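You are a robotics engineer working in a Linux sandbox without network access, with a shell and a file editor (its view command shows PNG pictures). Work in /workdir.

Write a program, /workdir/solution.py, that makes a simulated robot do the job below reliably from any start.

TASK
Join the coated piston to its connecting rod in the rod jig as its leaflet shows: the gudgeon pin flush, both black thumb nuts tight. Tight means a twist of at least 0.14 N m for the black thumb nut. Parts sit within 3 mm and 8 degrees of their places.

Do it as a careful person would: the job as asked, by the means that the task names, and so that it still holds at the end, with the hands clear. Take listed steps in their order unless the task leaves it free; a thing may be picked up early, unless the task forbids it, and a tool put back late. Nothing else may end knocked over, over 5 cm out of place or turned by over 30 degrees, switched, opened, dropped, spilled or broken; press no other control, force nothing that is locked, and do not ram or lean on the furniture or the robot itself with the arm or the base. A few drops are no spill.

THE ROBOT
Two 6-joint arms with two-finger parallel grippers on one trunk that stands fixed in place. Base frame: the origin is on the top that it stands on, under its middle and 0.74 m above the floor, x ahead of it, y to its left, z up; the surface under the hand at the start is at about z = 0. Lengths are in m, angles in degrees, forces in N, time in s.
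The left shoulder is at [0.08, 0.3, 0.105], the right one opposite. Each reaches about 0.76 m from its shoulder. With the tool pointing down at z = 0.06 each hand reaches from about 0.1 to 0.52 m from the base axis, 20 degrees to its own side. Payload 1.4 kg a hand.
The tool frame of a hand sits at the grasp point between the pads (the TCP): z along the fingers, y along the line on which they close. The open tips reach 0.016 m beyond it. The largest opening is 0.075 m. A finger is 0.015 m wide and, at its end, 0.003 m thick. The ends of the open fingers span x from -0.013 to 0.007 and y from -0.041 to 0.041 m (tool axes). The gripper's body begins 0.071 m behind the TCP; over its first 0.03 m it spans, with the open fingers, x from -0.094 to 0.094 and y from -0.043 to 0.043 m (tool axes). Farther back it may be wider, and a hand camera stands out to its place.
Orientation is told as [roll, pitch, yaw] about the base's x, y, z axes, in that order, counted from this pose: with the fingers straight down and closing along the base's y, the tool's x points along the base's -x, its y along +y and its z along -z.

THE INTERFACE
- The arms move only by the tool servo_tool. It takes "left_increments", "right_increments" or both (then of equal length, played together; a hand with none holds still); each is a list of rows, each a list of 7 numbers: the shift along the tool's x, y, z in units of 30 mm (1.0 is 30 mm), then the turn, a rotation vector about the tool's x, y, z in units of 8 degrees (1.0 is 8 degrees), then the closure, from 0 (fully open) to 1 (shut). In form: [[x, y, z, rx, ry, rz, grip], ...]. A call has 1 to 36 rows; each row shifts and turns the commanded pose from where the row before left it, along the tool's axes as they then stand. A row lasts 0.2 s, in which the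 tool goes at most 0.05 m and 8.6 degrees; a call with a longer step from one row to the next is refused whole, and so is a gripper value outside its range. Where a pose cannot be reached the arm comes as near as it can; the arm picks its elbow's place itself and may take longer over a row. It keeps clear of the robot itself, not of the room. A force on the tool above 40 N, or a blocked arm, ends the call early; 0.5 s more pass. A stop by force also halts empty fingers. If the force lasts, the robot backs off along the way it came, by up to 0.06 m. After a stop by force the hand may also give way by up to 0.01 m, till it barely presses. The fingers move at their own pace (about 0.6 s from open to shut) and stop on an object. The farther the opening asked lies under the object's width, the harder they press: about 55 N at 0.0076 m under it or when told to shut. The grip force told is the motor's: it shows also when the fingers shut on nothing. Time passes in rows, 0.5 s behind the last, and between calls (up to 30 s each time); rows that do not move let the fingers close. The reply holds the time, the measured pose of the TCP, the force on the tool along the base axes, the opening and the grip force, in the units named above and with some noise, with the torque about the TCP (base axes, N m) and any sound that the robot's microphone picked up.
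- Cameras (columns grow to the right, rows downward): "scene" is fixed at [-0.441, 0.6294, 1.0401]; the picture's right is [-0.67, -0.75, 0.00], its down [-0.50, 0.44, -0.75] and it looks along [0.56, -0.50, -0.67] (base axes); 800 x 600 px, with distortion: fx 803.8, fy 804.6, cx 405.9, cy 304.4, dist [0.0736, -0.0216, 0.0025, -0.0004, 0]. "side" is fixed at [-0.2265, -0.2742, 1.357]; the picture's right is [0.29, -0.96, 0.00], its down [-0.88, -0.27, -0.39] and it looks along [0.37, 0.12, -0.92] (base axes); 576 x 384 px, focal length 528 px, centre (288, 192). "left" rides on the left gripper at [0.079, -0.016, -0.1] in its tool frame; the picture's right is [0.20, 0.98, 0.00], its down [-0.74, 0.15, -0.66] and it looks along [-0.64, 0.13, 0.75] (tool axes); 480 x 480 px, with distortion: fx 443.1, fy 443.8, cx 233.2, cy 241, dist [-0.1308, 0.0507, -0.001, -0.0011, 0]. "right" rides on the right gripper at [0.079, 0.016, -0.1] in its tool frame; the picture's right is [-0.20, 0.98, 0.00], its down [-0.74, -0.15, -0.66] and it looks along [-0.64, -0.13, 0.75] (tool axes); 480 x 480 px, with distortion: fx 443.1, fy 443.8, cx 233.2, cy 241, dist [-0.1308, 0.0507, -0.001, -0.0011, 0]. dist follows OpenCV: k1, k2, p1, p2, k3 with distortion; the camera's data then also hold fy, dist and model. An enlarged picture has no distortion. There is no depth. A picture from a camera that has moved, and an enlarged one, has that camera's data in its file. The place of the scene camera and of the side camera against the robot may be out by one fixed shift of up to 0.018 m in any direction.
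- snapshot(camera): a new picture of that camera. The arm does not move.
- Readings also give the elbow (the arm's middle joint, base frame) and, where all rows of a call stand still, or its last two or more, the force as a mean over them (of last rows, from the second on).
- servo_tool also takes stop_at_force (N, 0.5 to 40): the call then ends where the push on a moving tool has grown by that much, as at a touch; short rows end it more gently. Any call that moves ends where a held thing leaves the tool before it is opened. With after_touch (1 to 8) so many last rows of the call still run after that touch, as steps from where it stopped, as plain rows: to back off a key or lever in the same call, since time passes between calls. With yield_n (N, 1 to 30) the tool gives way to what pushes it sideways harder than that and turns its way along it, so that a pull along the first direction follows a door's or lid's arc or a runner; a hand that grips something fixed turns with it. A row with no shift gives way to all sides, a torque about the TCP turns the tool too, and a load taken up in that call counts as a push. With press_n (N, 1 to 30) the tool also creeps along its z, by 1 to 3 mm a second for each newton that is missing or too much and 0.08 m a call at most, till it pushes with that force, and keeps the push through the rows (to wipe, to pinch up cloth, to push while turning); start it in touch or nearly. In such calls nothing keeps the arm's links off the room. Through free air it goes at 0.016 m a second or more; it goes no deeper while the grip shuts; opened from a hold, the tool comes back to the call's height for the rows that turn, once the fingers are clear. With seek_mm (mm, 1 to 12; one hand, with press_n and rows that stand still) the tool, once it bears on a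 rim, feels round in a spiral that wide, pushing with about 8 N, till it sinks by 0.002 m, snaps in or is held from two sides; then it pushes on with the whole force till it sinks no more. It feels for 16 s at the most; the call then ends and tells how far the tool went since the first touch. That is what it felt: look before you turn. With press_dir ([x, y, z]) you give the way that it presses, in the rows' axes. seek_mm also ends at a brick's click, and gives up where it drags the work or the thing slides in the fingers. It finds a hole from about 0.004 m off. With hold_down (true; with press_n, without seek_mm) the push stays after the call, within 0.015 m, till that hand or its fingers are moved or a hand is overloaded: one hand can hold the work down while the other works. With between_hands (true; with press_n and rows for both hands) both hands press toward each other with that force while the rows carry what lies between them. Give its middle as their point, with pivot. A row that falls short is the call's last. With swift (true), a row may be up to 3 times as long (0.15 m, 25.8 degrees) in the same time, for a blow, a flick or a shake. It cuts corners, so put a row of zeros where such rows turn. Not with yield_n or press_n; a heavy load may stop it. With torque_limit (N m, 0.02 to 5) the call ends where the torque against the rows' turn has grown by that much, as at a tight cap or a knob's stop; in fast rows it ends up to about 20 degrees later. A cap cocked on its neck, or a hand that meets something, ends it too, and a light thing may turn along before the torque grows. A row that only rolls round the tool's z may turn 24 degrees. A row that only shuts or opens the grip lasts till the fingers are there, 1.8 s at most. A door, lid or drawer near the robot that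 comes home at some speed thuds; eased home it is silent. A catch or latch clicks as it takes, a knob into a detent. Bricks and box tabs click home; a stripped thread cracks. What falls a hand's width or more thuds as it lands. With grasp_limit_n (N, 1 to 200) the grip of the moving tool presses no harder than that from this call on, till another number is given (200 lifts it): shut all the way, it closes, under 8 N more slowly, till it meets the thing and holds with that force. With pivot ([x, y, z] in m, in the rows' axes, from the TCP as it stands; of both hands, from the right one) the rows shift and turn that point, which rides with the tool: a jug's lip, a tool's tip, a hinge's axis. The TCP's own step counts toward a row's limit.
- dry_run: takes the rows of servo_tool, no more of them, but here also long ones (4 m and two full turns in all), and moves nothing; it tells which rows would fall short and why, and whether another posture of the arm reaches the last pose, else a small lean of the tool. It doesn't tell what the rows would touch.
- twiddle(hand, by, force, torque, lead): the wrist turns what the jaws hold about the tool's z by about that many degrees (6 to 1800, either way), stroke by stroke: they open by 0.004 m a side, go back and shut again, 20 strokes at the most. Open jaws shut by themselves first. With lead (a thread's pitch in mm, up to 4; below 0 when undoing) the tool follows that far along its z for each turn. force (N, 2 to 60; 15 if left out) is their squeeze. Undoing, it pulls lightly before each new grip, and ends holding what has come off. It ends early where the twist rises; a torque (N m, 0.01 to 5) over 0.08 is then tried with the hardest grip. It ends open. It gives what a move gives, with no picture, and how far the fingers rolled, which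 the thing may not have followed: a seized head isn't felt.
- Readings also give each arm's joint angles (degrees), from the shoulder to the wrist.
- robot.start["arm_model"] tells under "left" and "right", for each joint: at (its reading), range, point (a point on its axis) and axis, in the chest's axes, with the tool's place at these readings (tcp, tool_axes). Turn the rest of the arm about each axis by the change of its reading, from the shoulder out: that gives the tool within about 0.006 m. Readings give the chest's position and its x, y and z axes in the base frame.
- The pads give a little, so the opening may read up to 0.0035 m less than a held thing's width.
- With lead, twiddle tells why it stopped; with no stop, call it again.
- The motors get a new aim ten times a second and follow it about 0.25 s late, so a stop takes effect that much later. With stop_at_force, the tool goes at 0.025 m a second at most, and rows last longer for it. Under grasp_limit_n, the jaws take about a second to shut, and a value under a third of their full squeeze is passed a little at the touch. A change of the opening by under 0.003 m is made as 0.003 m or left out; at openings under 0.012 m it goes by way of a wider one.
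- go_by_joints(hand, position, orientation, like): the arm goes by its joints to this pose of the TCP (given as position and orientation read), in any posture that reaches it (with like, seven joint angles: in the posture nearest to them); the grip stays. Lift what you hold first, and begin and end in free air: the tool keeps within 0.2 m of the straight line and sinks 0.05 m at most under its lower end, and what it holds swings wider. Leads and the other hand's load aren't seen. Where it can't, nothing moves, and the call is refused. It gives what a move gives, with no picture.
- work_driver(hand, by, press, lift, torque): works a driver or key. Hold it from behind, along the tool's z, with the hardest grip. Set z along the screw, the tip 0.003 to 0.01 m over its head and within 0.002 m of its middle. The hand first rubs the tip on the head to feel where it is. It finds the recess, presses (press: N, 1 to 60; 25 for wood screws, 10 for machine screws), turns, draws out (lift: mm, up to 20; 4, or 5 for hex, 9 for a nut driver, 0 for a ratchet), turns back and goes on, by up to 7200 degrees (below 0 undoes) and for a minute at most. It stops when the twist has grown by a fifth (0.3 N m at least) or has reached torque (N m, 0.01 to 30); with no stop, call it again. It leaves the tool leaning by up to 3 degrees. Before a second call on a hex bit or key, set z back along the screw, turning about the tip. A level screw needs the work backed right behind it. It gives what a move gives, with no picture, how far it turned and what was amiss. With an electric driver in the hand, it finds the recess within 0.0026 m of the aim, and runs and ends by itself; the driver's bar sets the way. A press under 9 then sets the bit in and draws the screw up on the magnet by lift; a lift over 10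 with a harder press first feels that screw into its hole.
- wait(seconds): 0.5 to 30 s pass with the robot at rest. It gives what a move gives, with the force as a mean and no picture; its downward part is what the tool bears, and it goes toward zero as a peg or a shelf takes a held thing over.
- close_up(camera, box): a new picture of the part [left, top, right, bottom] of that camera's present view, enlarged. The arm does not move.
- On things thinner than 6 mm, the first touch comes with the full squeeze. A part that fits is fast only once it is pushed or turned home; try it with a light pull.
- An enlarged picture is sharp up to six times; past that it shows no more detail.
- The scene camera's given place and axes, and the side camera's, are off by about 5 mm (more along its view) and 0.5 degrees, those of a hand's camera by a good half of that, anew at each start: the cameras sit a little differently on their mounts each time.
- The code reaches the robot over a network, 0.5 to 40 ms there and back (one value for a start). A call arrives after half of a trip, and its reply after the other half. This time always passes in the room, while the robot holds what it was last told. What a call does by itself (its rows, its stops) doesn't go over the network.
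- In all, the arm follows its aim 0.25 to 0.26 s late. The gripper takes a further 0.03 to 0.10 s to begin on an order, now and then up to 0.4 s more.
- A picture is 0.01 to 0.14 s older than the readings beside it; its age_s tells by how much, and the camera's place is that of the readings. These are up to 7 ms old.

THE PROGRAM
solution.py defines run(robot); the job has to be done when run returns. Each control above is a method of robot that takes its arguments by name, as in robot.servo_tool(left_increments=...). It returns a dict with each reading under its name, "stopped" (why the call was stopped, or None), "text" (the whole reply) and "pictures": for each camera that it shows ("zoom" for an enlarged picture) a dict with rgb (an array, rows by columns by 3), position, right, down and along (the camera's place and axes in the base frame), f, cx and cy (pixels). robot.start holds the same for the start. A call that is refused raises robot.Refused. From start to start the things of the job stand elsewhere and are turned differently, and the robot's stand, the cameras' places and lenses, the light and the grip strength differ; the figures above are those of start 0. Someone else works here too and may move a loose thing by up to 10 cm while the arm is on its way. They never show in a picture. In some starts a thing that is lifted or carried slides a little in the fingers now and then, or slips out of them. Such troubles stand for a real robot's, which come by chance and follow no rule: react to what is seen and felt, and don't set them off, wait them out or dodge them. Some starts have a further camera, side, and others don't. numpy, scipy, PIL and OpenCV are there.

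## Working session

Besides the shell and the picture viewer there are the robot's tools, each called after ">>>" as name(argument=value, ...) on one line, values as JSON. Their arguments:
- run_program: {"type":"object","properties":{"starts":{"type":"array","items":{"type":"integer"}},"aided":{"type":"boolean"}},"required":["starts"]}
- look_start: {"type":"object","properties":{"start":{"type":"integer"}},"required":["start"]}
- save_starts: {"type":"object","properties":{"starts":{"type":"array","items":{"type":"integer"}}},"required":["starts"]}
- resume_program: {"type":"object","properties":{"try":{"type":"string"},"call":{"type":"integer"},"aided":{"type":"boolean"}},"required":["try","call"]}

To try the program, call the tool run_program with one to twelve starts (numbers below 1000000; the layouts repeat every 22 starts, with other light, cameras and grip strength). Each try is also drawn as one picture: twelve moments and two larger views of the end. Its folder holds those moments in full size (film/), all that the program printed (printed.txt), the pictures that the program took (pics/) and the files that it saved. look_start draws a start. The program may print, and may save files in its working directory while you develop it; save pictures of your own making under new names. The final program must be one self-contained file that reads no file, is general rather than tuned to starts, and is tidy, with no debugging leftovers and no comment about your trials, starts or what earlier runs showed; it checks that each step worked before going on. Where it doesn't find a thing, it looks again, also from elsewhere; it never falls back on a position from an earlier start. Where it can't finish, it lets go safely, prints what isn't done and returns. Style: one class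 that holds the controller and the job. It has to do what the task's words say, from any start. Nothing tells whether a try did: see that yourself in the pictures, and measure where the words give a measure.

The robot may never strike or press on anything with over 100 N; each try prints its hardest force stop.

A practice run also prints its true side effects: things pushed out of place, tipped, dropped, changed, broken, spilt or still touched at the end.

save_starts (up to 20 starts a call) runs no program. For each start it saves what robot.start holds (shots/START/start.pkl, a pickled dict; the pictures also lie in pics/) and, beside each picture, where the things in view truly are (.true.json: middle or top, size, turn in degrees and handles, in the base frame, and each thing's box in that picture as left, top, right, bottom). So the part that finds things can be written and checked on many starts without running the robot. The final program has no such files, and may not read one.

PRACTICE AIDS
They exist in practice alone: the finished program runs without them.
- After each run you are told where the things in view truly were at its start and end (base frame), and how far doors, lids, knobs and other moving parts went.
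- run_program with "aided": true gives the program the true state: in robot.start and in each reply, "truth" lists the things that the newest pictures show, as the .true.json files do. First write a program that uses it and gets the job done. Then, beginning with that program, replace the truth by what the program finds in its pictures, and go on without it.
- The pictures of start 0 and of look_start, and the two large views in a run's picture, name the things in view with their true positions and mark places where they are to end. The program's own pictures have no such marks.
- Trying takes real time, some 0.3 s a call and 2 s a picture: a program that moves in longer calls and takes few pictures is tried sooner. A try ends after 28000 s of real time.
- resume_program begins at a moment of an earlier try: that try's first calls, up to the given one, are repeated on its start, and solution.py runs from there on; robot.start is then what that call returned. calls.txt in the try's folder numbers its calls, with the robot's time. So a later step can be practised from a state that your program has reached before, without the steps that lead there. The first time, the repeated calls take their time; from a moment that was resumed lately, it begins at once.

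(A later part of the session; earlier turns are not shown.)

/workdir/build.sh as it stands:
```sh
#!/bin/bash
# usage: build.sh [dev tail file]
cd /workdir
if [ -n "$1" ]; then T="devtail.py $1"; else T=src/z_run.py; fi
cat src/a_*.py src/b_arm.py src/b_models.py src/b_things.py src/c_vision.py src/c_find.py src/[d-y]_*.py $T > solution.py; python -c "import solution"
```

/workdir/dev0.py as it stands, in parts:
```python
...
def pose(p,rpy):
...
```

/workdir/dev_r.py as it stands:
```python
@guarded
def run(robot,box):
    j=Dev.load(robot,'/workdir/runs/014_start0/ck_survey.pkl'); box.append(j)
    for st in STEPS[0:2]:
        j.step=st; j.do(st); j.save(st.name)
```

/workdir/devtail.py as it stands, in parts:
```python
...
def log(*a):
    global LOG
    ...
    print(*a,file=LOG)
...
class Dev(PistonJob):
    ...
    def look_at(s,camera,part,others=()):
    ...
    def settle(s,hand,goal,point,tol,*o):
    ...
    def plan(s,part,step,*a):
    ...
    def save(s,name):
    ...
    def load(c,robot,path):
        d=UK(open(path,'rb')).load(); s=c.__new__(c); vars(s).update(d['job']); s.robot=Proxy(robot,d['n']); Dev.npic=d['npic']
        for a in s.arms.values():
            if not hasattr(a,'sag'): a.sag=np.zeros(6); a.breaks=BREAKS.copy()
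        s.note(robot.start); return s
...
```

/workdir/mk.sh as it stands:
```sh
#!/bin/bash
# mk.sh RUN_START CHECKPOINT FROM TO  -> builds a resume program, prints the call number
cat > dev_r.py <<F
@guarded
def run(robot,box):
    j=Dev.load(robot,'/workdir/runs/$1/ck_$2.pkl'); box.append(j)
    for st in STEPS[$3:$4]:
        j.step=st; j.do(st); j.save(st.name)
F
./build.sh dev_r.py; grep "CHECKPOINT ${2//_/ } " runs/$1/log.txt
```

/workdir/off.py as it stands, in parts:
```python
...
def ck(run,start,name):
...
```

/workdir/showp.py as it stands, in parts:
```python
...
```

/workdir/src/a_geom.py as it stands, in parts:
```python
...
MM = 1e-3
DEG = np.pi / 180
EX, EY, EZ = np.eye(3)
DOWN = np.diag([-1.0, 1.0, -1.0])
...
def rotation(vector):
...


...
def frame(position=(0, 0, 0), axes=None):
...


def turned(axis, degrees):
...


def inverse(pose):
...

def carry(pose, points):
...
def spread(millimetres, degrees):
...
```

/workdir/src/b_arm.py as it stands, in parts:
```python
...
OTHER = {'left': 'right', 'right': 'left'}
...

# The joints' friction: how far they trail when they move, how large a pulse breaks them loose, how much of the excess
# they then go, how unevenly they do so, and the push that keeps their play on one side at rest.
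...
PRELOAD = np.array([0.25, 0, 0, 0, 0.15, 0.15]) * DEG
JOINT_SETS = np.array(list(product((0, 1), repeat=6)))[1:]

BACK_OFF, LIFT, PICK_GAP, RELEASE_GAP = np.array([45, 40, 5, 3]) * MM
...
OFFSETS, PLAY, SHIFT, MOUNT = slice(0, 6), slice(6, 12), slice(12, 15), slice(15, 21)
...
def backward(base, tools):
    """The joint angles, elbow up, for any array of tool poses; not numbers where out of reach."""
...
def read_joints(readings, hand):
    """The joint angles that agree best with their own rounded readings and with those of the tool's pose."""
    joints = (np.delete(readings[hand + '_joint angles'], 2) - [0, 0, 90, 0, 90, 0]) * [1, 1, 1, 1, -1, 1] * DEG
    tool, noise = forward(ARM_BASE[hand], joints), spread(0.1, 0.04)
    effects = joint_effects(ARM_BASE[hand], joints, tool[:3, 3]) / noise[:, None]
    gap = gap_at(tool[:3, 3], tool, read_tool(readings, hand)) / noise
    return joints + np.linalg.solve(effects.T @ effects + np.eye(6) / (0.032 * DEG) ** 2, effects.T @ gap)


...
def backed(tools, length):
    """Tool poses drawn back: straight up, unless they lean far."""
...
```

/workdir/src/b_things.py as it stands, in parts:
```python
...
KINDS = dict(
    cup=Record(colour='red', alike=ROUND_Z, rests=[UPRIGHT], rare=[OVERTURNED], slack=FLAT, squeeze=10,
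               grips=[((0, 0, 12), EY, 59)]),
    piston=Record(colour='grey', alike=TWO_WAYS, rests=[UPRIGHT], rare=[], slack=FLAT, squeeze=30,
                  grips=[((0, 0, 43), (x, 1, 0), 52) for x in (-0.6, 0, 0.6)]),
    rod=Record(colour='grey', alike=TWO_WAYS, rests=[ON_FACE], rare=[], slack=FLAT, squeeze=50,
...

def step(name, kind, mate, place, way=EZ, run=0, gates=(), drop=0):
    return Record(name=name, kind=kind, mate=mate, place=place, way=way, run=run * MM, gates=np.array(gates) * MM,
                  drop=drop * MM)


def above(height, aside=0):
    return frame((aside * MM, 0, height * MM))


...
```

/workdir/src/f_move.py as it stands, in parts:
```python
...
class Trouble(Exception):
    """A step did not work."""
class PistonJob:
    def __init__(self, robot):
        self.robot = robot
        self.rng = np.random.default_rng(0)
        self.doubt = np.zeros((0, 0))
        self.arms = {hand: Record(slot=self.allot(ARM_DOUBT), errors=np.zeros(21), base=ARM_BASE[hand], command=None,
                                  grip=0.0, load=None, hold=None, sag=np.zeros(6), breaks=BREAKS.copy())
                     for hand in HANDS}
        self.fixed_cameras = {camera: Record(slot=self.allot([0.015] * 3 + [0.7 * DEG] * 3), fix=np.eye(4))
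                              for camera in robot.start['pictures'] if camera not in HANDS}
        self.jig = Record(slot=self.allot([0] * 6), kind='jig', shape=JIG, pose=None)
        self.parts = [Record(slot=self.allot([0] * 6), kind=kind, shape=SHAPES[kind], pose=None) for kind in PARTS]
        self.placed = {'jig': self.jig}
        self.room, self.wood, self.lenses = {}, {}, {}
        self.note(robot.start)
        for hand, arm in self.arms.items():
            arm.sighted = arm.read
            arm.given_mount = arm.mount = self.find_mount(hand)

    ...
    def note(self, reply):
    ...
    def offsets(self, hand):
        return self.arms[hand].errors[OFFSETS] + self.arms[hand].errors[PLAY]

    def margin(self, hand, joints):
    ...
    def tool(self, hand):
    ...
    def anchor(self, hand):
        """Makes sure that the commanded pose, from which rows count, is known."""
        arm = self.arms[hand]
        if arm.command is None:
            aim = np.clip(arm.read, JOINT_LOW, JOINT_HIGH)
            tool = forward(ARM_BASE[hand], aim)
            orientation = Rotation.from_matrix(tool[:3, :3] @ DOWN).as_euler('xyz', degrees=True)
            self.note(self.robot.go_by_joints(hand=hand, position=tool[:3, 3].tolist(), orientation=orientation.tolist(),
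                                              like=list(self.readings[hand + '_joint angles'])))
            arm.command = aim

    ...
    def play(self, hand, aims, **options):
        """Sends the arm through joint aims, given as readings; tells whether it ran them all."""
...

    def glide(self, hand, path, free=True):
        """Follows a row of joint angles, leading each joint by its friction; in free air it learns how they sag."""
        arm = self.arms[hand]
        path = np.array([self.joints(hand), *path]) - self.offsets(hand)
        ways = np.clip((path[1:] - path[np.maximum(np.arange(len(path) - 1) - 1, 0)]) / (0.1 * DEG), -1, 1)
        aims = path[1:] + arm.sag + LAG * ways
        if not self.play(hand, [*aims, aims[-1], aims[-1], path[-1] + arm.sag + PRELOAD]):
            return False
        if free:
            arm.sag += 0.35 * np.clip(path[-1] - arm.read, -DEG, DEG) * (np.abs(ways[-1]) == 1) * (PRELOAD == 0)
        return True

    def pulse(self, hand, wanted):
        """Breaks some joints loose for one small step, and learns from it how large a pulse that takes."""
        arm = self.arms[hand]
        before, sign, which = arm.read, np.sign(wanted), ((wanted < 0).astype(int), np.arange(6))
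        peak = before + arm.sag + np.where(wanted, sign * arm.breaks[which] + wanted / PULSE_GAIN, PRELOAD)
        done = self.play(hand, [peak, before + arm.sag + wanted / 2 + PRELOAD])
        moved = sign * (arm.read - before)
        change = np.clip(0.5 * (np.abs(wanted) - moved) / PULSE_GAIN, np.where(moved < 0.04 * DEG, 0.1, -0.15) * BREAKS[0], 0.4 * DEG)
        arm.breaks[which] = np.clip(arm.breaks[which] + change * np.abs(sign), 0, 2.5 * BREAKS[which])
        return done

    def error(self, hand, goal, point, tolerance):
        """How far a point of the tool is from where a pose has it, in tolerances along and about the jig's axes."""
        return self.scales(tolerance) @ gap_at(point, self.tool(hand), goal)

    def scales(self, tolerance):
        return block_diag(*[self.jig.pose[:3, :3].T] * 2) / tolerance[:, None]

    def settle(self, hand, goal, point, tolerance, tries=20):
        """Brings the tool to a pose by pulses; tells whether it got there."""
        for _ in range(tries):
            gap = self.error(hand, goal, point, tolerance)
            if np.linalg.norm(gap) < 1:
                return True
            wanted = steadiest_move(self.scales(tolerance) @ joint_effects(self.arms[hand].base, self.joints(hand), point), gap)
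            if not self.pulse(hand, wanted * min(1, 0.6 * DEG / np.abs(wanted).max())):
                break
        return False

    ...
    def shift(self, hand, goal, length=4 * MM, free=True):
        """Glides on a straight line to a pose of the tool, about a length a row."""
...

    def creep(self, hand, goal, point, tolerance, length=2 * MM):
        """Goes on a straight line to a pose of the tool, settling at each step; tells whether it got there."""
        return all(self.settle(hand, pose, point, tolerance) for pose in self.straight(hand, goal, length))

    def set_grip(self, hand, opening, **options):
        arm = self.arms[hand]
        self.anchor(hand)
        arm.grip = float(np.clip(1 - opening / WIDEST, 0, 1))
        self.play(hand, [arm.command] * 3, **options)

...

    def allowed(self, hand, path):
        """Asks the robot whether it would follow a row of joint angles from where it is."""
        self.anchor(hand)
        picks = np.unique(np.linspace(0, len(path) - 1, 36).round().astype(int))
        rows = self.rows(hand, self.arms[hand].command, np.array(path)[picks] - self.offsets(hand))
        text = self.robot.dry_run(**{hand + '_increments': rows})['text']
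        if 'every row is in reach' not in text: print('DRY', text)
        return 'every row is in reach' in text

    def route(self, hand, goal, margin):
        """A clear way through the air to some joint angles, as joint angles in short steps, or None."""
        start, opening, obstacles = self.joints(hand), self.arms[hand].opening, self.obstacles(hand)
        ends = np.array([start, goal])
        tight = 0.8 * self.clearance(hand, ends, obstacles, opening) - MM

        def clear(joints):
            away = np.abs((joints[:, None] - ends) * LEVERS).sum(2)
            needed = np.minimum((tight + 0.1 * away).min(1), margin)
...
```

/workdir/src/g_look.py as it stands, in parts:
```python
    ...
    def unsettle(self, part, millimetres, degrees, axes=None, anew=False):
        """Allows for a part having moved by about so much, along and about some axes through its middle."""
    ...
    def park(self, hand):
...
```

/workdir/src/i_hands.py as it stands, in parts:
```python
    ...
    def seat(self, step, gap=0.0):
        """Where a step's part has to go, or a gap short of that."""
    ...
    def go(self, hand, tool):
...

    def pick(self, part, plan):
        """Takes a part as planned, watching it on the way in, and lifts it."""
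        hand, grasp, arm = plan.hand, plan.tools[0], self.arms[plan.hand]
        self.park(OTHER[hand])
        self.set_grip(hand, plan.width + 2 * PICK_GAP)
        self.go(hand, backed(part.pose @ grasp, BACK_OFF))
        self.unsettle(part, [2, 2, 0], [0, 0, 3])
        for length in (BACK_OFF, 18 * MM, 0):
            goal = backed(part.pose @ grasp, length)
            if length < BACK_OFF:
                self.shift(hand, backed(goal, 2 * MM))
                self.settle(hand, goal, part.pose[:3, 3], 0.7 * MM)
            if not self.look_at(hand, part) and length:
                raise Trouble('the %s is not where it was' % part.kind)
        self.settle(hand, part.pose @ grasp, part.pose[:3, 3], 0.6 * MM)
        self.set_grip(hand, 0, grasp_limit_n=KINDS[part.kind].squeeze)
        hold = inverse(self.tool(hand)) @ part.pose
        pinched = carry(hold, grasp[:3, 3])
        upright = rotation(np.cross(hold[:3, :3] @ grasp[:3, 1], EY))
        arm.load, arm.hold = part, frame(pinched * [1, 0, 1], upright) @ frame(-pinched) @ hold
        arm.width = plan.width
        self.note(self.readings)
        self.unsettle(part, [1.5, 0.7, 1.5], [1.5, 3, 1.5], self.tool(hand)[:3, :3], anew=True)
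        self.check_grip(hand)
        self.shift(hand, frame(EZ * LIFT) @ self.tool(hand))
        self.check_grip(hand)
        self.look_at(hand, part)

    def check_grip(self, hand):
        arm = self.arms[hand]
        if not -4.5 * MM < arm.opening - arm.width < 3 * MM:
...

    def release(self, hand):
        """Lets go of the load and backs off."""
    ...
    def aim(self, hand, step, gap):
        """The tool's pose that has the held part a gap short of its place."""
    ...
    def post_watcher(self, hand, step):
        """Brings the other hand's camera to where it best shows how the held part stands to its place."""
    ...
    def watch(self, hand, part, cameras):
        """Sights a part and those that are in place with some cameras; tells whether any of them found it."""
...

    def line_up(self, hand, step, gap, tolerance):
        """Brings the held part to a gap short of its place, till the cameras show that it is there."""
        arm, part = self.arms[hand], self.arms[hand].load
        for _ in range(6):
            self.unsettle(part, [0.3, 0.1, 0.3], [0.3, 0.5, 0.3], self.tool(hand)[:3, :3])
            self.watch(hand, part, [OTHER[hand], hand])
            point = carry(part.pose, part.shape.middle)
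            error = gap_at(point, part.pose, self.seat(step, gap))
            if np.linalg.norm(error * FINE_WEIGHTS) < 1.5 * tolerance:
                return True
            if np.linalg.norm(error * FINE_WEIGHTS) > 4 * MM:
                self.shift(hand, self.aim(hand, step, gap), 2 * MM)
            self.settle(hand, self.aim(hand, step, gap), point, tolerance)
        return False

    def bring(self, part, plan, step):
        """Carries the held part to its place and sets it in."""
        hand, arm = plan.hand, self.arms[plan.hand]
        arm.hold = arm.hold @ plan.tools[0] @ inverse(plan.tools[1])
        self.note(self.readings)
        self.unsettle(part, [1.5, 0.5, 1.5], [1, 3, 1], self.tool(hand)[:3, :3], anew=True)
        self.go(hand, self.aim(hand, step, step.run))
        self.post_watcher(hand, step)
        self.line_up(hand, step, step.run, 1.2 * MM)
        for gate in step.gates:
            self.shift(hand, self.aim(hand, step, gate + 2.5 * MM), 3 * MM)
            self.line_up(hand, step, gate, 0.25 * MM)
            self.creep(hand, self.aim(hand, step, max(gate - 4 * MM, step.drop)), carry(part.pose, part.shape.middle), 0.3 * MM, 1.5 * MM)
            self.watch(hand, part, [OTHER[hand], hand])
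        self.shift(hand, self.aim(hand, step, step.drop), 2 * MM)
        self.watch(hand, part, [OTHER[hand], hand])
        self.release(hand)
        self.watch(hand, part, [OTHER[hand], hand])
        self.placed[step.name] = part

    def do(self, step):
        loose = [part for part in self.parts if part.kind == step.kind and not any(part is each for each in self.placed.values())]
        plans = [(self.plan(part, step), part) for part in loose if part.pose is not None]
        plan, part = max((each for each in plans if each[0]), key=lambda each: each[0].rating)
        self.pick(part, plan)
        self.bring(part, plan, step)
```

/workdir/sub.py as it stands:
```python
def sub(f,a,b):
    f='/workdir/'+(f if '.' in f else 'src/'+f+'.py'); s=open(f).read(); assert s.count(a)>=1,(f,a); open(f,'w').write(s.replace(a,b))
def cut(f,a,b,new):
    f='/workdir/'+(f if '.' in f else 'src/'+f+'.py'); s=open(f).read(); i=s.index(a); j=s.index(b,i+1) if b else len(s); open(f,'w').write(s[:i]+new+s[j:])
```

```bash
cd /workdir && cat > dev4.py <<'E'
@guarded
def run(robot,box):
    j=Dev.load(robot,'/workdir/runs/014_start0/ck_survey.pkl'); box.append(j); Dev.keep=False
    rng=np.random.default_rng(0); band=np.array([.55,1.3,.9,.8,.8,.8])*DEG; rec=[]
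    for hand,T in (('right',frame((0,-0.07,.10))@turned(EY,-15)@frame(axes=DOWN)),('left',frame((0,0.06,.16))@turned(EX,-70)@turned(EZ,90)@frame(axes=DOWN))):
        T=j.jig.pose@T; arm=j.arms[hand]
        try: j.go(hand,T)
        except Trouble: log('no way',j.margin(hand,backward(arm.base,T))); continue
        q0=arm.read
        for name,amps,mask in (('a12',np.linspace(2.1,.7,12),1),('a24',np.linspace(2.1,.7,24),1),('l12',np.linspace(1.6,.7,12),1),('h24',np.linspace(2.8,.7,24),1),('w12',np.linspace(2.1,.7,12),np.array([0,0,0,1,1,0]))):
            for k in range(12):
                t=np.where(mask,q0+rng.uniform(-.3,.3,6)*DEG,arm.read); b=arm.read
                j.play(hand,[t+mask*band*a*(-1)**i for i,a in enumerate(amps)]+[t]); rec.append((hand,name,b,t,arm.read))
        j.park(hand)
    pickle.dump(rec,open('rec.pkl','wb'))
E
./build.sh dev4.py; cat > t36.py <<'E'
import pickle,numpy as np,sys
np.set_printoptions(precision=2,suppress=True,linewidth=200,sign=' ',floatmode='fixed')
R=pickle.load(open(sys.argv[1]+'/rec.pkl','rb')); D=np.pi/180
for key in dict.fromkeys((r[0],r[1]) for r in R):
    b,t,a=(np.array([r[i] for r in R if r[:2]==key])/D for i in (2,3,4)); e=a-t; w=b-t
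    sl=((w-w.mean(0))*(e-e.mean(0))).sum(0)/(((w-w.mean(0))**2).sum(0)+1e-9)
    print(key[0][0],key[1],'bias',e.mean(0),'sd',e.std(0),'slope',sl)
E
```

```text
(no output)
```

>>> resume_program(try="014_start0", call=48)

```text
start 0: the program ran to its end; ended at 484 s after 86 calls; force stops 0; side effects: none; picture: runs/019_start0/film.png
truly, at the start (base frame, m): 
truly, at the end (base frame, m): 
cpu 1
```

```bash
cd /workdir; cat runs/019_start0/log.txt | cut -c1-150; python t36.py runs/019_start0
```

```text
no way -34.366407535359784
r a12 bias [-0.09  0.25  0.04  0.03  0.02 -0.01] sd [ 0.11  0.17  0.31  0.24  0.06  0.11] slope [-0.03 -0.36  0.16 -0.23 -0.09  0.04]
r a24 bias [-0.09  0.33  0.29  0.15  0.09  0.05] sd [ 0.12  0.22  0.26  0.31  0.07  0.16] slope [ 0.06  0.27  0.21  0.08 -0.03  0.14]
r l12 bias [-0.11  0.02  0.34  0.02 -0.05  0.10] sd [ 0.10  0.27  0.34  0.17  0.04  0.16] slope [-0.02  0.04  0.26  0.16  0.09  0.03]
r h24 bias [-0.13  0.48  0.36  0.26  0.15  0.08] sd [ 0.20  0.20  0.30  0.23  0.07  0.16] slope [-0.20 -0.12  0.02 -0.12  0.00 -0.20]
r w12 bias [ 0.02 -0.00  0.05 -0.10  0.01  0.01] sd [ 0.08  0.03  0.06  0.31  0.04  0.03] slope [ 0.00  0.00  0.00  0.43  0.04  0.00]
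```

```bash
cd /workdir
cat > e2.py <<'E'
from sub import *
cut('b_arm',"# The joints' friction",'JOINT_SETS','''# The joints' friction: how far they trail when they move, how large a pulse breaks them loose (the first and the last
# rebound from pulses), how much of the excess they then go and how unevenly. The first joint has some backlash, which
# a slight push keeps on one side.
LAG = np.array([0.4, 1.05, 1.0, 0.7, 0.6, 0.55]) * DEG
BREAKS = np.array([0, 1.45, 1.3, 0.9, 0.7, 0]) * DEG
PULSE_GAIN = 0.45
JUMPS = np.array([0.25, 0.17, 0.17, 0.12, 0.06, 0.4]) * DEG
BACKLASH = np.array([0.15, 0, 0, 0, 0, 0]) * DEG
PRELOAD = np.array([0.2, 0, 0, 0, 0, 0]) * DEG
''')
sub('f_move',"sag=np.zeros(6), breaks=BREAKS.copy())","sag=np.zeros(6), sides=np.zeros(6),\n                                  breaks=np.array([BREAKS, BREAKS]))")
sub('f_move',"""        return self.arms[hand].errors[OFFSETS] + self.arms[hand].errors[PLAY]""","""        arm = self.arms[hand]
        return arm.errors[OFFSETS] + arm.errors[PLAY] - BACKLASH * arm.sides""")
cut('f_move','    def glide(','    def error(','''    def glide(self, hand, path, free=True):
        """Follows a row of joint angles, leading each joint by its friction; in free air it learns how they sag."""
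        arm, aims = self.arms[hand], []
        last = self.joints(hand)
        for joints in path:
            moving = np.abs(joints - last) > 0.08 * DEG
            arm.sides, last = np.where(moving, np.sign(joints - last), arm.sides), np.where(moving, joints, last)
            trailing = np.abs(path[-1] - last) > 0.08 * DEG
            aims.append(joints - self.offsets(hand) + arm.sag + arm.sides * np.where(moving | trailing, LAG, PRELOAD))
        goal = path[-1] - self.offsets(hand)
        if not self.play(hand, [*aims, aims[-1], aims[-1], goal + arm.sag + arm.sides * PRELOAD]):
            return False
        arm.sag[1:5] += (0.35 * free * moving * np.clip(goal - arm.read, -DEG, DEG))[1:5]
        return True

    def pulse(self, hand, wanted):
        """Breaks some joints loose for one small step, and learns from it how large a pulse that takes."""
        arm = self.arms[hand]
        self.anchor(hand)
        before, sign, which = arm.read, np.sign(wanted), ((wanted < 0).astype(int), np.arange(6))
        rest = np.where(BREAKS, before + arm.sag, arm.command)
        done = self.play(hand, [rest + sign * arm.breaks[which] + wanted / PULSE_GAIN, rest + wanted / 2])
        moved = sign * (arm.read - before)
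        least = np.where(moved < 0.04 * DEG, 0.1, -0.15) * BREAKS
        change = np.clip(0.5 * (np.abs(wanted) - moved) / PULSE_GAIN, least, 0.3 * BREAKS)
        arm.breaks[which] = np.clip(arm.breaks[which] + change * np.abs(sign), 0, 2.5 * BREAKS)
        return done

''')
sub('f_move','''            if not self.pulse(hand, wanted * min(1, 0.6 * DEG / np.abs(wanted).max())):
                break
''','''            if np.abs(wanted).max() > DEG or np.abs(wanted[BREAKS == 0]).max() > 0.15 * DEG:
                self.glide(hand, [self.joints(hand) + wanted * (np.abs(wanted) > BREAKS / 3)], False)
            else:
                self.pulse(hand, wanted * (BREAKS > 0))
''')
sub('devtail.py',"a.sag=np.zeros(6); a.breaks=BREAKS.copy()","a.sag=np.zeros(6); a.sides=np.zeros(6); a.breaks=np.array([BREAKS,BREAKS])")
E
python e2.py
cat > dev4.py <<'E'
@guarded
def run(robot,box):
    j=Dev.load(robot,'/workdir/runs/014_start0/ck_survey.pkl'); box.append(j); Dev.keep=False
    rng=np.random.default_rng(0)
    for hand,T in (('right',frame((0,-0.07,.10))@turned(EY,-15)@frame(axes=DOWN)),('left',frame((0,0.05,.16))@turned(EZ,25)@turned(EX,-70)@turned(EZ,-90)@frame(axes=DOWN))):
        T=j.jig.pose@T; j.go(hand,backed(T,.03)); 
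        for k in range(8):
            G=frame(rng.normal(0,.002,3))@T; j.shift(hand,frame((0,0,.02))@G); j.shift(hand,frame((0,0,.004))@G); p=G[:3,3]
            j.settle(hand,G,p,spread([.4,.4,.9],.7))
            j.settle(hand,frame((0,0,-.003))@G,p,spread([.6,.6,1.2],1.3))
            log('     sag',j.arms[hand].sag/DEG,'br',j.arms[hand].breaks[:,1:5].ravel()/DEG)
        j.park(hand)
E
./build.sh dev4.py; python - <<'E'
from off import *
j=ck(14,0,'survey')
for a in j.arms.values(): a.sides=np.zeros(6)
for z in (90,-90):
    T=j.jig.pose@frame((0,0.05,.16))@turned(EZ,25)@turned(EX,-70)@turned(EZ,z)@frame(axes=DOWN); print(backward(j.arms['left'].base,T)/DEG, backward(j.arms['left'].base,backed(T,.03))/DEG)
E
```

```text
[ -44.5     2.58   52.86  -34.26  -18.77 -172.89] [ -42.39   -5.19   57.24  -30.6   -20.73 -172.08]
[-46.35  -1.89  35.44 -12.59 -17.04   6.4 ] [-44.62  -8.64  39.    -9.2  -18.65   7.06]
```

>>> resume_program(try="014_start0", call=48)

```text
start 0: the program ran to its end; ended at 232 s after 93 calls; force stops 0; side effects: none; picture: runs/020_start0/film.png
truly, at the start (base frame, m): 
truly, at the end (base frame, m): 
e 985, in play
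    reply = self.note(self.robot.servo_tool(**{hand + '_increments': self.rows(hand, arm.command, aims)}, **options))
                      ~~~~~~~~~~~~~~~~~~~~~^^^^^^^^^^^^^^^^^^^^^^^^^^^^^^^^^^^^^^^^^^^^^^^^^^^^^^^^^^^^^^^^^^^^^^^^^
  File "solution.py", line 1717, in g
    s.n+=1; return f(*a,**kw)
                   ~^^^^^^^^^
    return self._answer()
           ~~~~~~~~~~~~^^
Refused: row 1 steps farther than a row can; nothing moved

cpu 1
```

```bash
cd /workdir && cat runs/020_start0/log.txt | cut -c1-120
```

```text
  settle True 8 3.2 -> [ 0.11  0.18 -0.07 |-0.07  0.27  0.18] F [0.8, 2.6, 0.9]
  settle True 3 3.1 -> [ 0.18  0.18  0.11 | 0.01 -0.40  0.23] F [2.4, 1.8, 0.9]
     sag [ 0.   -0.22 -0.04 -0.11  0.07  0.  ] br [1.17 1.1  1.12 0.74 1.11 1.3  0.72 0.62]
  settle True 5 2.8 -> [ 0.03  0.20 -0.23 | 0.16 -0.33  0.10] F [-0.6, 1.2, -1.3]
  settle True 2 3.2 -> [-0.29 -0.10  0.45 | 0.30 -0.92  0.12] F [-2.0, 0.1, -1.5]
     sag [ 0.   -0.27 -0.09 -0.09  0.07  0.  ] br [0.98 1.1  1.06 0.73 1.2  1.3  0.86 0.84]
  settle True 4 4.5 -> [ 0.30 -0.05 -0.39 | 0.10 -0.17  0.00] F [0.1, 0.4, -1.7]
  settle True 1 3.4 -> [-0.08  0.07  0.43 | 0.41 -0.79 -0.05] F [0.9, 1.5, -0.9]
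     sag [ 0.   -0.27  0.01 -0.03  0.07  0.  ] br [0.9  1.31 0.93 0.78 1.2  1.3  1.17 0.83]
  settle True 4 2.0 -> [-0.09  0.12 -0.68 |-0.25  0.19  0.14] F [-1.1, -0.6, -0.3]
  settle True 2 3.7 -> [-0.08  0.05  0.68 | 0.07 -0.64  0.13] F [2.2, 1.1, 1.0]
     sag [ 0.   -0.31 -0.05 -0.03  0.07  0.  ] br [1.04 1.11 0.93 0.7  1.18 1.3  0.9  0.75]
  settle True 5 3.0 -> [-0.18 -0.01  0.16 | 0.38  0.32 -0.05] F [-1.0, -1.1, -2.4]
  settle True 1 2.9 -> [-0.19  0.01 -0.70 | 0.54 -0.07 -0.07] F [-1.3, -0.2, -0.8]
     sag [ 0.   -0.29 -0.11 -0.    0.11  0.  ] br [1.19 0.92 1.11 0.67 1.18 1.32 0.7  0.85]
  settle True 6 3.6 -> [-0.11 -0.12 -0.53 | 0.07 -0.43  0.08] F [-0.1, 0.9, 0.0]
  settle True 5 3.5 -> [-0.30 -0.06 -0.55 |-0.09 -0.10  0.11] F [-1.9, 1.0, -0.7]
     sag [ 0.   -0.29 -0.02 -0.05  0.03  0.  ] br [0.97 1.11 1.11 0.84 1.68 1.32 0.99 0.85]
  settle True 3 3.5 -> [-0.16  0.08  0.11 | 0.21 -0.51  0.12] F [-1.7, -1.4, -1.0]
  settle True 3 2.9 -> [-0.22  0.38 -0.46 | 0.05 -0.56  0.14] F [0.4, 1.3, 0.6]
     sag [ 0.   -0.34 -0.01 -0.03  0.11  0.  ] br [0.9  1.24 1.11 0.85 1.47 1.32 0.96 0.89]
  settle True 18 3.5 -> [-0.05 -0.01  0.18 |-0.08  0.16 -0.02] F [-0.4, 0.8, -0.6]
  settle True 3 2.8 -> [-0.25  0.26  0.64 | 0.52 -0.32 -0.06] F [1.2, 0.4, -0.7]
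     sag [ 0.   -0.37  0.01  0.05  0.11  0.  ] br [1.   1.04 0.9  0.69 1.46 1.32 1.12 0.95]
Traceback (most recent call last):
  File "solution.py", line 1773, in run
    try: f(robot,box)
         ~^^^^^^^^^^^
  File "solution.py", line 1785, in run
    G=frame(rng.normal(0,.002,3))@T; j.shift(hand,frame((0,0,.02))@G); j.shift(hand,frame((0,0,.004))@G); p=G[:3,3]
                                     ~~~~~~~^^^^^^^^^^^^^^^^^^^^^^^^^
  File "solution.py", line 1051, in shift
    return (self.margin(hand, path) > -3).all() and self.glide(hand, path, free)
                                                    ~~~~~~~~~~^^^^^^^^^^^^^^^^^^
  File "solution.py", line 1003, in glide
    if not self.play(hand, [*aims, aims[-1], aims[-1], goal + arm.sag + arm.sides * PRELOAD]):
           ~~~~~~~~~^^^^^^^^^^^^^^^^^^^^^^^^^^^^^^^^^^^^^^^^^^^^^^^^^^^^^^^^^^^^^^^^^^^^^^^^^
  File "solution.py", line 1749, in play
    arm=s.arms[hand]; b=arm.read; c=arm.command; br=arm.breaks.copy(); r=super().play(hand,aims,**o)
                                                                         ~~~~~~~~~~~~^^^^^^^^^^^^^^^
  File "solution.py", line 985, in play
    reply = self.note(self.robot.servo_tool(**{hand + '_increments': self.rows(hand, arm.command, aims)}, **options))
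                      ~~~~~~~~~~~~~~~~~~~~~^^^^^^^^^^^^^^^^^^^^^^^^^^^^^^^^^^^^^^^^^^^^^^^^^^^^^^^^^^^^^^^^^^^^^^^^^
  File "solution.py", line 1717, in g
    s.n+=1; return f(*a,**kw)
                   ~^^^^^^^^^
Refused: row 1 steps farther than a row can; nothing moved
```

```bash
cd /workdir && head -5 runs/020_start0/printed.txt; python - <<'E'
import pickle,numpy as np
np.set_printoptions(precision=1,suppress=True,linewidth=200)
P=pickle.load(open('runs/020_start0/pulses.pkl','rb')); D=np.pi/180
for p in P[-3:]: print(p[0],p[4],p[1]/D,None if p[2] is None else p[2]/D,p[3][-1]/D,p[5]/D,p[7])
E
tail -4 runs/020_start0/calls.txt
```

```text
e 985, in play
    reply = self.note(self.robot.servo_tool(**{hand + '_increments': self.rows(hand, arm.command, aims)}, **options))
                      ~~~~~~~~~~~~~~~~~~~~~^^^^^^^^^^^^^^^^^^^^^^^^^^^^^^^^^^^^^^^^^^^^^^^^^^^^^^^^^^^^^^^^^^^^^^^^^
  File "solution.py", line 1717, in g
    s.n+=1; return f(*a,**kw)
right 2 [23.2  3.6 15.8 54.4 -5.5 21.6] [23.3  3.7 15.8 54.5 -5.2 21.6] [23.3  3.4 15.8 54.5 -5.3 21.6] [23.2  4.  15.8 54.5 -5.5 21.6] [23.2, 4.0, 0.0, 105.8, 54.5, 95.5, 21.6]
right 13 [23.2  4.  15.8 54.5 -5.5 21.6] [23.3  3.4 15.8 54.5 -5.3 21.6] [ -0.8 -15.4  -5.2  77.9   0.8  -0.6] [ -0.3 -15.5  -5.7  77.6   0.6  -0. ] [-0.3, -15.5, 0.0, 84.3, 77.6, 89.4, 0.0]
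left 21 [ -0.3 -15.5  -4.8  76.9  -0.4   0. ] [ -0.8 -15.1  -5.3  77.1  -0.2   0.7] [-45.7  -8.7  38.7 -12.  -18.8   7.7] [ -3.7 -72.6  86.8  17.4  -6.5   3. ] [45.5, -8.2, 0.0, 128.5, -11.5, 71.2, -7.6]
137 222.7 s servo_tool
138 223.6 s servo_tool
139 226.8 s servo_tool
140 231.5 s servo_tool
```

```bash
cd /workdir && cat > e3.py <<'E'
from sub import *
sub('b_arm',"""    joints = (np.delete(readings[hand + '_joint angles'], 2) - [0, 0, 90, 0, 90, 0]) * [1, 1, 1, 1, -1, 1] * DEG
""","""    side = 1 if hand == 'right' else -1
    joints = (np.delete(readings[hand + '_joint angles'], 2) - [0, 0, 90, 0, 90, 0]) * [side, 1, 1, 1, -side, side] * DEG
""")
cut('b_things','def step(','def above(','''def step(name, kind, mate, place, way=EZ, run=0, gates=(), drop=0, fit=(0.4, 0.4, 0.8), turn=0.7):
    return Record(name=name, kind=kind, mate=mate, place=place, way=way, run=run * MM, gates=np.array(gates) * MM,
                  drop=drop * MM, fit=spread(np.array(fit), np.array(turn)))


''')
cut('i_hands','    def pick(','    def check_grip(','''    def pick(self, part, plan):
        """Takes a part as planned, watching it on the way in, and lifts it."""
        hand, grasp, arm = plan.hand, plan.tools[0], self.arms[plan.hand]
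        self.park(OTHER[hand])
        self.set_grip(hand, plan.width + 2 * PICK_GAP)
        self.go(hand, backed(part.pose @ grasp, BACK_OFF))
        self.unsettle(part, [2, 2, 0], [0, 0, 3])
        for length in (BACK_OFF, 18 * MM, 0):
            goal = backed(part.pose @ grasp, length)
            if length < BACK_OFF:
                self.shift(hand, backed(goal, 3 * MM * (length == 0)))
                self.settle(hand, goal, goal[:3, 3], spread(1.0 if length == 0 else 2.0, 1.2))
            if not self.look_at(hand, part) and length:
                raise Trouble('the %s is not where it was' % part.kind)
        self.settle(hand, part.pose @ grasp, self.tool(hand)[:3, 3], spread(0.7, 0.8))
        self.set_grip(hand, 0, grasp_limit_n=KINDS[part.kind].squeeze)
        hold = inverse(self.tool(hand)) @ part.pose
        pinched = carry(hold, grasp[:3, 3])
        upright = rotation(np.cross(hold[:3, :3] @ grasp[:3, 1], EY))
        arm.load, arm.hold = part, frame(pinched * [1, 0, 1], upright) @ frame(-pinched) @ hold
        arm.width = plan.width
        self.note(self.readings)
        self.unsettle(part, [1.5, 0.7, 1.5], [1.5, 3, 1.5], self.tool(hand)[:3, :3], anew=True)
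        self.check_grip(hand)
        self.shift(hand, frame(EZ * LIFT) @ self.tool(hand))
        self.check_grip(hand)
        self.look_at(hand, part)

''')
cut('i_hands','    def line_up(','    def do(','''    def line_up(self, hand, step, gap, tolerance):
        """Brings the held part to a gap short of its place, till the cameras show that it is there."""
        part = self.arms[hand].load
        for _ in range(6):
            self.unsettle(part, [0.3, 0.1, 0.3], [0.3, 0.5, 0.3], self.tool(hand)[:3, :3])
            self.watch(hand, part, [OTHER[hand], hand])
            goal, point = self.aim(hand, step, gap), part.pose[:3, 3]
            if np.linalg.norm(self.error(hand, goal, point, tolerance)) < 1.4:
                return True
            if np.linalg.norm(self.error(hand, goal, point, spread(5, 2.5))) > 1:
                self.shift(hand, goal, 2 * MM)
            self.settle(hand, goal, point, tolerance)
        return False

    def advance(self, hand, step, gap):
        """How far the held part has got beyond a gap short of its place."""
        return gap - carry(inverse(self.seat(step) @ inverse(step.place)), self.arms[hand].load.pose[:3, 3]) @ step.way + step.place[:3, 3] @ step.way

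    def lead_in(self, hand, step, gap, tolerance):
        """Moves the held part along its way by pulses, a few millimetres at a time; tells whether it got there."""
        arm = self.arms[hand]
        start, breaks = -self.advance(hand, step, 0), arm.breaks.copy()
        for each in np.linspace(start, gap, int(abs(start - gap) / (3.5 * MM)) + 2)[1:]:
            self.settle(hand, self.aim(hand, step, each), arm.load.pose[:3, 3], tolerance, 8)
            if self.advance(hand, step, each) < -1.5 * MM:
                break
        arm.breaks = breaks
        return self.advance(hand, step, gap) > -1.5 * MM

    def bring(self, part, plan, step):
        """Carries the held part to its place and sets it in."""
        hand, arm = plan.hand, self.arms[plan.hand]
        arm.hold = arm.hold @ plan.tools[0] @ inverse(plan.tools[1])
        self.note(self.readings)
        self.unsettle(part, [1.5, 0.5, 1.5], [1, 3, 1], self.tool(hand)[:3, :3], anew=True)
        self.go(hand, self.aim(hand, step, step.run))
        self.post_watcher(hand, step)
        self.line_up(hand, step, step.run, spread(1.5, 1.5))
        for gate, end in zip(step.gates, [*step.gates[1:], step.drop]):
            if self.advance(hand, step, gate) < -8 * MM:
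                self.shift(hand, self.aim(hand, step, gate + 4 * MM), 3 * MM)
            self.line_up(hand, step, gate, step.fit)
            self.lead_in(hand, step, max(gate - 3.4 * MM, end), 1.6 * step.fit)
            self.watch(hand, part, [OTHER[hand], hand])
            self.lead_in(hand, step, end, 2.5 * step.fit)
        self.watch(hand, part, [OTHER[hand], hand])
        self.release(hand)
        self.watch(hand, part, [OTHER[hand], hand])
        self.placed[step.name] = part

''')
cut('f_move','    def creep(','    def set_grip(','')
cut('f_move','    def allowed(','    def route(','')
E
python e3.py; ./mk.sh 016_start0 piston 2 3
```

```text
CHECKPOINT piston call 318 t 399.7 cpu 17
```

>>> resume_program(try="016_start0", call=318)

```text
start 0: the program ran to its end; ended at 890 s after 398 calls; force stops 0; side effects: none; picture: runs/021_start0/film.png
truly, at the start (base frame, m): 
truly, at the end (base frame, m): 
cpu 15
```

```bash
cd /workdir && cat runs/021_start0/log.txt | cut -c1-150
```

```text
plan rod left 13.5 tilts [5, 95] tcp [ 0.   10.   89.11] z [ 0.   -1.    0.09] x [ 0.   -0.09 -1.  ] 0.8s
  grip left 71.6 -> 72.1 0.1
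  #78 l   rod 0.64/425 5.9
  settle True 10 5.5 -> [ 1.05 -0.64 -0.11 | 0.30 -0.30  0.19] F [-2.7, 1.5, -0.7]
  #79 l   rod 0.62/510 1.3
  settle True 10 2.9 -> [-0.19 -0.31 -0.31 |-0.05 -0.26 -0.14] F [-2.5, 1.0, -0.6]
  #80 l   rod 0.61/585 0.8
  settle True 0 0.3 -> [-0.21  0.02 -0.04 | 0.01 -0.25 -0.15] F [-2.5, 1.0, -0.6]
  grip left 0.0 -> 60.2 54.7
  #81 l   rod 0.57/565 0.4
  #82 r [-7.03  8.38 38.80 | 2.43  3.09 -3.06]  jig 0.65/615 3.9 cup 0.68/61 1.9 !piston 0.29/202 0.1 rod 0.52/446 7.8
  #83 l [-6.64  8.45 38.37 | 2.30  3.15 -3.04]  rod 0.66/555 1.9
  settle False 20 15.2 -> [ 3.71 -3.96  9.83 |-1.17 -2.44  0.44] F [0.8, -0.8, -1.3]
  #84 r [-3.43  3.07 49.48 | 1.35  2.22 -0.68]  jig 0.64/585 0.4 cup 0.68/60 0.7 !piston 0.29/226 4.9 rod 0.54/480 2.2
  #85 l [-3.26  3.07 49.29 | 1.25  2.28 -0.69]  rod 0.65/557 0.5
  settle False 20 10.7 -> [ 3.00 -2.25  3.90 |-0.70 -1.29  0.82] F [1.9, -1.4, -1.7]
  #86 r [-2.56  2.61 56.56 | 0.78  1.08 -1.13]  jig 0.64/554 0.4 cup 0.67/60 0.8 !piston 0.31/235 4.3 rod 0.56/483 1.0
  #87 l [-2.71  2.53 56.59 | 0.70  1.15 -1.07]  rod 0.67/560 0.5
  settle True 3 10.4 -> [-0.69 -0.55 -0.58 | 0.04 -0.75  0.23] F [1.7, -1.6, -1.5]
  #88 r [ 1.27  0.80 60.78 | 0.01  0.66 -0.34]  jig 0.64/518 0.1 cup 0.69/63 0.7 !piston 0.32/246 5.5 rod 0.57/475 1.5
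  #89 l [ 1.21  0.74 60.79 |-0.06  0.68 -0.28]  rod 0.66/555 0.4
  #90 r [-0.20  5.81 24.57 | 1.49  1.33  0.41]  jig 0.64/648 0.1 cup 0.69/62 0.7 !piston 0.28/212 3.7 rod 0.50/408 3.9
  #91 l [-0.51  5.69 24.78 | 1.45  1.33  0.53]  !jig 0.32/222 3.0 rod 0.66/554 0.5
  settle False 20 2.9 -> [-1.32 -0.41  0.54 | 0.33 -0.35 -0.05] F [0.3, 0.3, -2.6]
  #92 r [ 1.97 -0.31 25.96 |-0.52  0.17  0.11]  jig 0.63/651 0.1 cup 0.66/66 1.4 !piston 0.28/212 0.8 !rod 0.40/407 5.3
  #93 l [ 3.65  2.50 25.75 | 0.96  0.31  0.18]  jig 0.51/224 2.0 rod 0.61/570 2.0
  settle False 20 4.5 -> [-0.15  0.11 -0.08 | 0.21 -0.19  0.64] F [-1.2, 1.8, -1.0]
  #94 r [ 0.23 -0.62 26.09 |-0.32  0.10 -0.63]  jig 0.62/644 0.1 cup 0.67/62 0.3 !piston 0.29/203 1.2 !rod 0.43/416 5.0
  #95 l [-3.36 -0.13 26.27 | 1.32  0.10 -1.28]  jig 0.64/160 4.0 rod 0.64/565 2.0
  settle False 20 3.9 -> [ 2.88  0.85 -1.04 | 0.02 -0.18  0.67] F [-1.4, 1.0, -1.9]
  #96 r [-2.20  4.02 23.74 | 1.52  0.56 -0.82]  jig 0.63/635 0.1 cup 0.65/50 4.6 !piston 0.28/211 2.8 rod 0.46/392 6.3
  #97 l [-2.39  4.07 23.99 | 1.66  0.50 -0.77]  !jig 0.43/227 2.0 rod 0.65/567 0.9
  settle False 20 2.8 -> [ 1.29  0.95  0.56 | 0.41 -0.28  0.20] F [-0.3, 1.4, -0.8]
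  #98 r [-0.54 -1.65 25.85 |-0.59  0.15 -0.08]  jig 0.64/642 0.1 cup 0.66/58 4.3 !piston 0.28/214 3.8 !rod 0.39/407 5.8
  #99 l [-1.94 -1.03 26.81 | 0.70  0.17 -0.67]  jig 0.70/160 2.2 rod 0.60/579 2.4
  settle False 20 2.9 -> [ 0.26  1.32 -1.95 | 0.05 -0.15 -0.20] F [-1.7, 2.6, -0.6]
  #100 r [ 0.15 -1.40 27.31 |-0.10  0.13  0.29]  jig 0.63/635 1.0 cup 0.66/62 3.3 !piston 0.27/198 5.0 !rod 0.43/403 5.8
  #101 l [-1.00  0.02 27.10 | 1.48  0.23 -0.05]  jig 0.70/171 1.2 rod 0.64/582 2.2
  settle False 20 2.5 -> [ 0.34  1.07 -2.12 |-0.00  0.15 -0.12] F [-2.7, 0.7, 0.3]
  settle False 8 3.0 -> [ 0.33  0.84 -2.69 |-0.04  0.05 -0.09] F [-3.1, 1.0, -1.3]
  #102 r [ 0.42 -0.77 27.65 |-0.04 -0.09  0.21]  jig 0.64/649 0.5 cup 0.65/55 3.7 !piston 0.27/212 1.1 !rod 0.41/396 6.6
  #103 l [ 0.32  0.29 27.22 | 0.44 -0.05  0.08]  jig 0.70/171 0.4 rod 0.60/583 2.0
  settle False 8 3.2 -> [-0.84  0.48 -3.26 | 0.07  0.21  0.03] F [-1.7, -0.1, -1.7]
  #104 r [ 0.21 -1.28 26.64 |-0.79 -0.16 -0.05]  jig 0.62/650 0.1 cup 0.64/61 2.1 !piston 0.27/214 3.9 !rod 0.44/397 6.1
  #105 l [ 0.16  0.63 27.43 | 0.60 -0.18 -0.28]  jig 0.70/169 0.6 rod 0.64/583 2.4
  settle False 20 15.9 -> [-0.04  4.25 -15.10 | 1.02 -0.01  0.59] F [-4.6, 4.4, 4.4]
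  #106 r [ 0.19 -4.35 26.84 |-1.04  0.09 -0.50]  jig 0.64/658 1.0 cup 0.68/58 4.1 !piston 0.27/204 2.0 !rod 0.38/403 7.5
  #107 l [-0.04 -1.19 27.79 | 0.84  0.23 -0.99]  jig 0.74/185 0.5 rod 0.61/589 3.6
  settle False 20 16.3 -> [-4.51  5.59 -14.73 | 0.02 -0.86 -0.69] F [-0.9, 0.3, 5.2]
  #108 r [ 4.77 -5.79 26.16 |-0.02  0.89  0.82]  jig 0.61/646 0.2 cup 0.67/64 2.7 !piston 0.30/219 0.2 !rod 0.22/451 1.9
  #109 l [ 5.11 -5.66 26.67 |-0.05  0.74  0.83]  jig 0.73/234 0.6 !rod 0.41/597 4.6
  settle False 20 17.0 -> [-7.79  4.83 -14.81 | 0.07 -0.43 -1.58] F [-0.9, -0.1, 5.9]
  #110 r [ 7.62 -5.16 26.28 |-0.07  0.44  1.61]  jig 0.62/639 0.1 cup 0.67/32 9.3 !piston 0.27/214 1.3 !rod 0.23/448 1.4
  #111 l [ 7.86  1.25 27.30 | 3.60  0.47  0.41]  jig 0.72/247 0.8 rod 0.55/595 6.4
  settle False 20 17.8 -> [-9.11  7.72 -12.54 |-2.40 -4.09 -2.31] F [0.8, -4.5, 11.0]
  #112 r [ 9.05 -8.04 23.42 | 2.51  4.10  2.44]  jig 0.58/631 0.2 cup 0.65/27 11.4 !piston 0.26/222 0.5 !rod 0.23/422 1.1
  #113 l [10.00 -8.09 24.68 | 2.41  3.77  2.42]  jig 0.66/289 1.6 !rod 0.21/588 3.5
  settle False 20 18.6 -> [-10.87  7.76 -13.05 |-2.24 -3.97 -2.58] F [-0.3, -5.1, 13.4]
  #114 r [10.52 -8.21 24.43 | 2.38  3.88  2.63]  jig 0.60/625 0.1 cup 0.67/33 11.5 !piston 0.27/213 2.2 !rod 0.19/419 0.8
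  #115 l [10.39 -8.28 24.48 | 2.40  3.80  2.54]  jig 0.61/288 0.1 !rod 0.15/576 2.5
  settle False 20 18.8 -> [-11.16  7.78 -12.79 |-2.29 -3.81 -2.70] F [0.0, -2.7, 10.9]
  settle False 8 14.2 -> [-11.02  4.24 -4.54 |-2.57 -3.11 -2.90] F [1.2, -1.8, 5.9]
  #116 r [10.56 -4.72 25.45 | 2.68  3.08  2.93]  jig 0.60/632 0.1 cup 0.62/29 11.8 !piston 0.27/229 2.5 !rod 0.18/417 0.8
  #117 l [10.31 -4.64 24.50 | 2.80  3.11  2.89]  jig 0.61/279 1.0 !rod 0.13/575 0.6
  settle False 8 12.1 -> [-10.37  3.72 -3.72 |-2.78 -3.07 -2.75] F [0.2, -0.6, 1.5]
  #118 r [10.21 -4.14 24.75 | 2.87  2.96  2.80]  jig 0.60/638 0.1 cup 0.54/27 9.8 !piston 0.26/220 0.8 !rod 0.16/412 0.8
  #119 l [10.08 -4.14 24.41 | 2.92  2.95  2.76]  jig 0.63/279 0.4 !rod 0.13/561 0.5
  grip left 67.6 -> 67.8 0.1
  #120 r [ 2.01  1.76  2.67 | 7.13  6.64  1.96]  jig 0.62/700 0.3 cup 0.70/61 3.4 !piston 0.31/224 0.3 !rod 0.18/332 2.2
  #121 l [ 2.01  1.76  2.67 | 7.13  6.64  1.96]  jig 0.64/473 1.6 !piston 0.28/139 2.4 !rod 0.03/512 1.2
CHECKPOINT rod call 716 t 889.1 cpu 15
```

```bash
cd /workdir && python off.py 21 4 330 0:88,89,94,95,104,105,120,121
```

```text
(no output)
```

View /workdir/view/m.png

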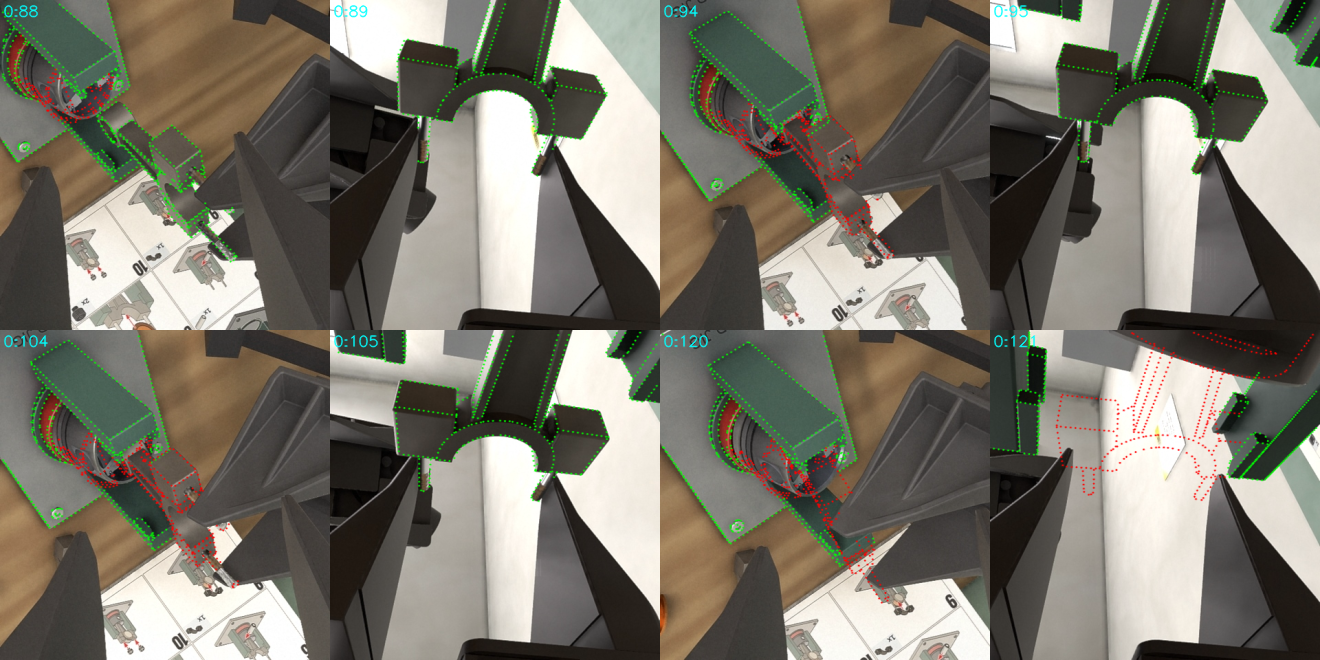

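```bash
cd /workdir && python off.py -p 21 3 440 0:102,108,112; cp view/m.png view/a.png; ls runs/021_start0/film; python - <<'E'
from PIL import Image
import glob
a=Image.open('/workdir/view/a.png'); f=sorted(glob.glob('/workdir/runs/021_start0/film/*'))
b=Image.open(f[-1]); print(b.size, Image.open('/workdir/runs/021_start0/film.png').size)
W=Image.open('/workdir/runs/021_start0/film.png'); w,h=W.size; c=W.crop((0,int(h*.55),w,h)); c=c.resize((1320,int(c.height*1320/c.width)))
o=Image.new('RGB',(1320,440+c.height)); o.paste(a,(0,0)); o.paste(c,(0,440)); o.save('/workdir/view/m.png')
E
```

```text
00_112s.png
01_134s.png
02_181s.png
03_212s.png
04_249s.png
05_314s.png
06_368s.png
07_460s.png
08_539s.png
09_631s.png
10_776s.png
11_890s.png
(640, 400) (1280, 1000)
```

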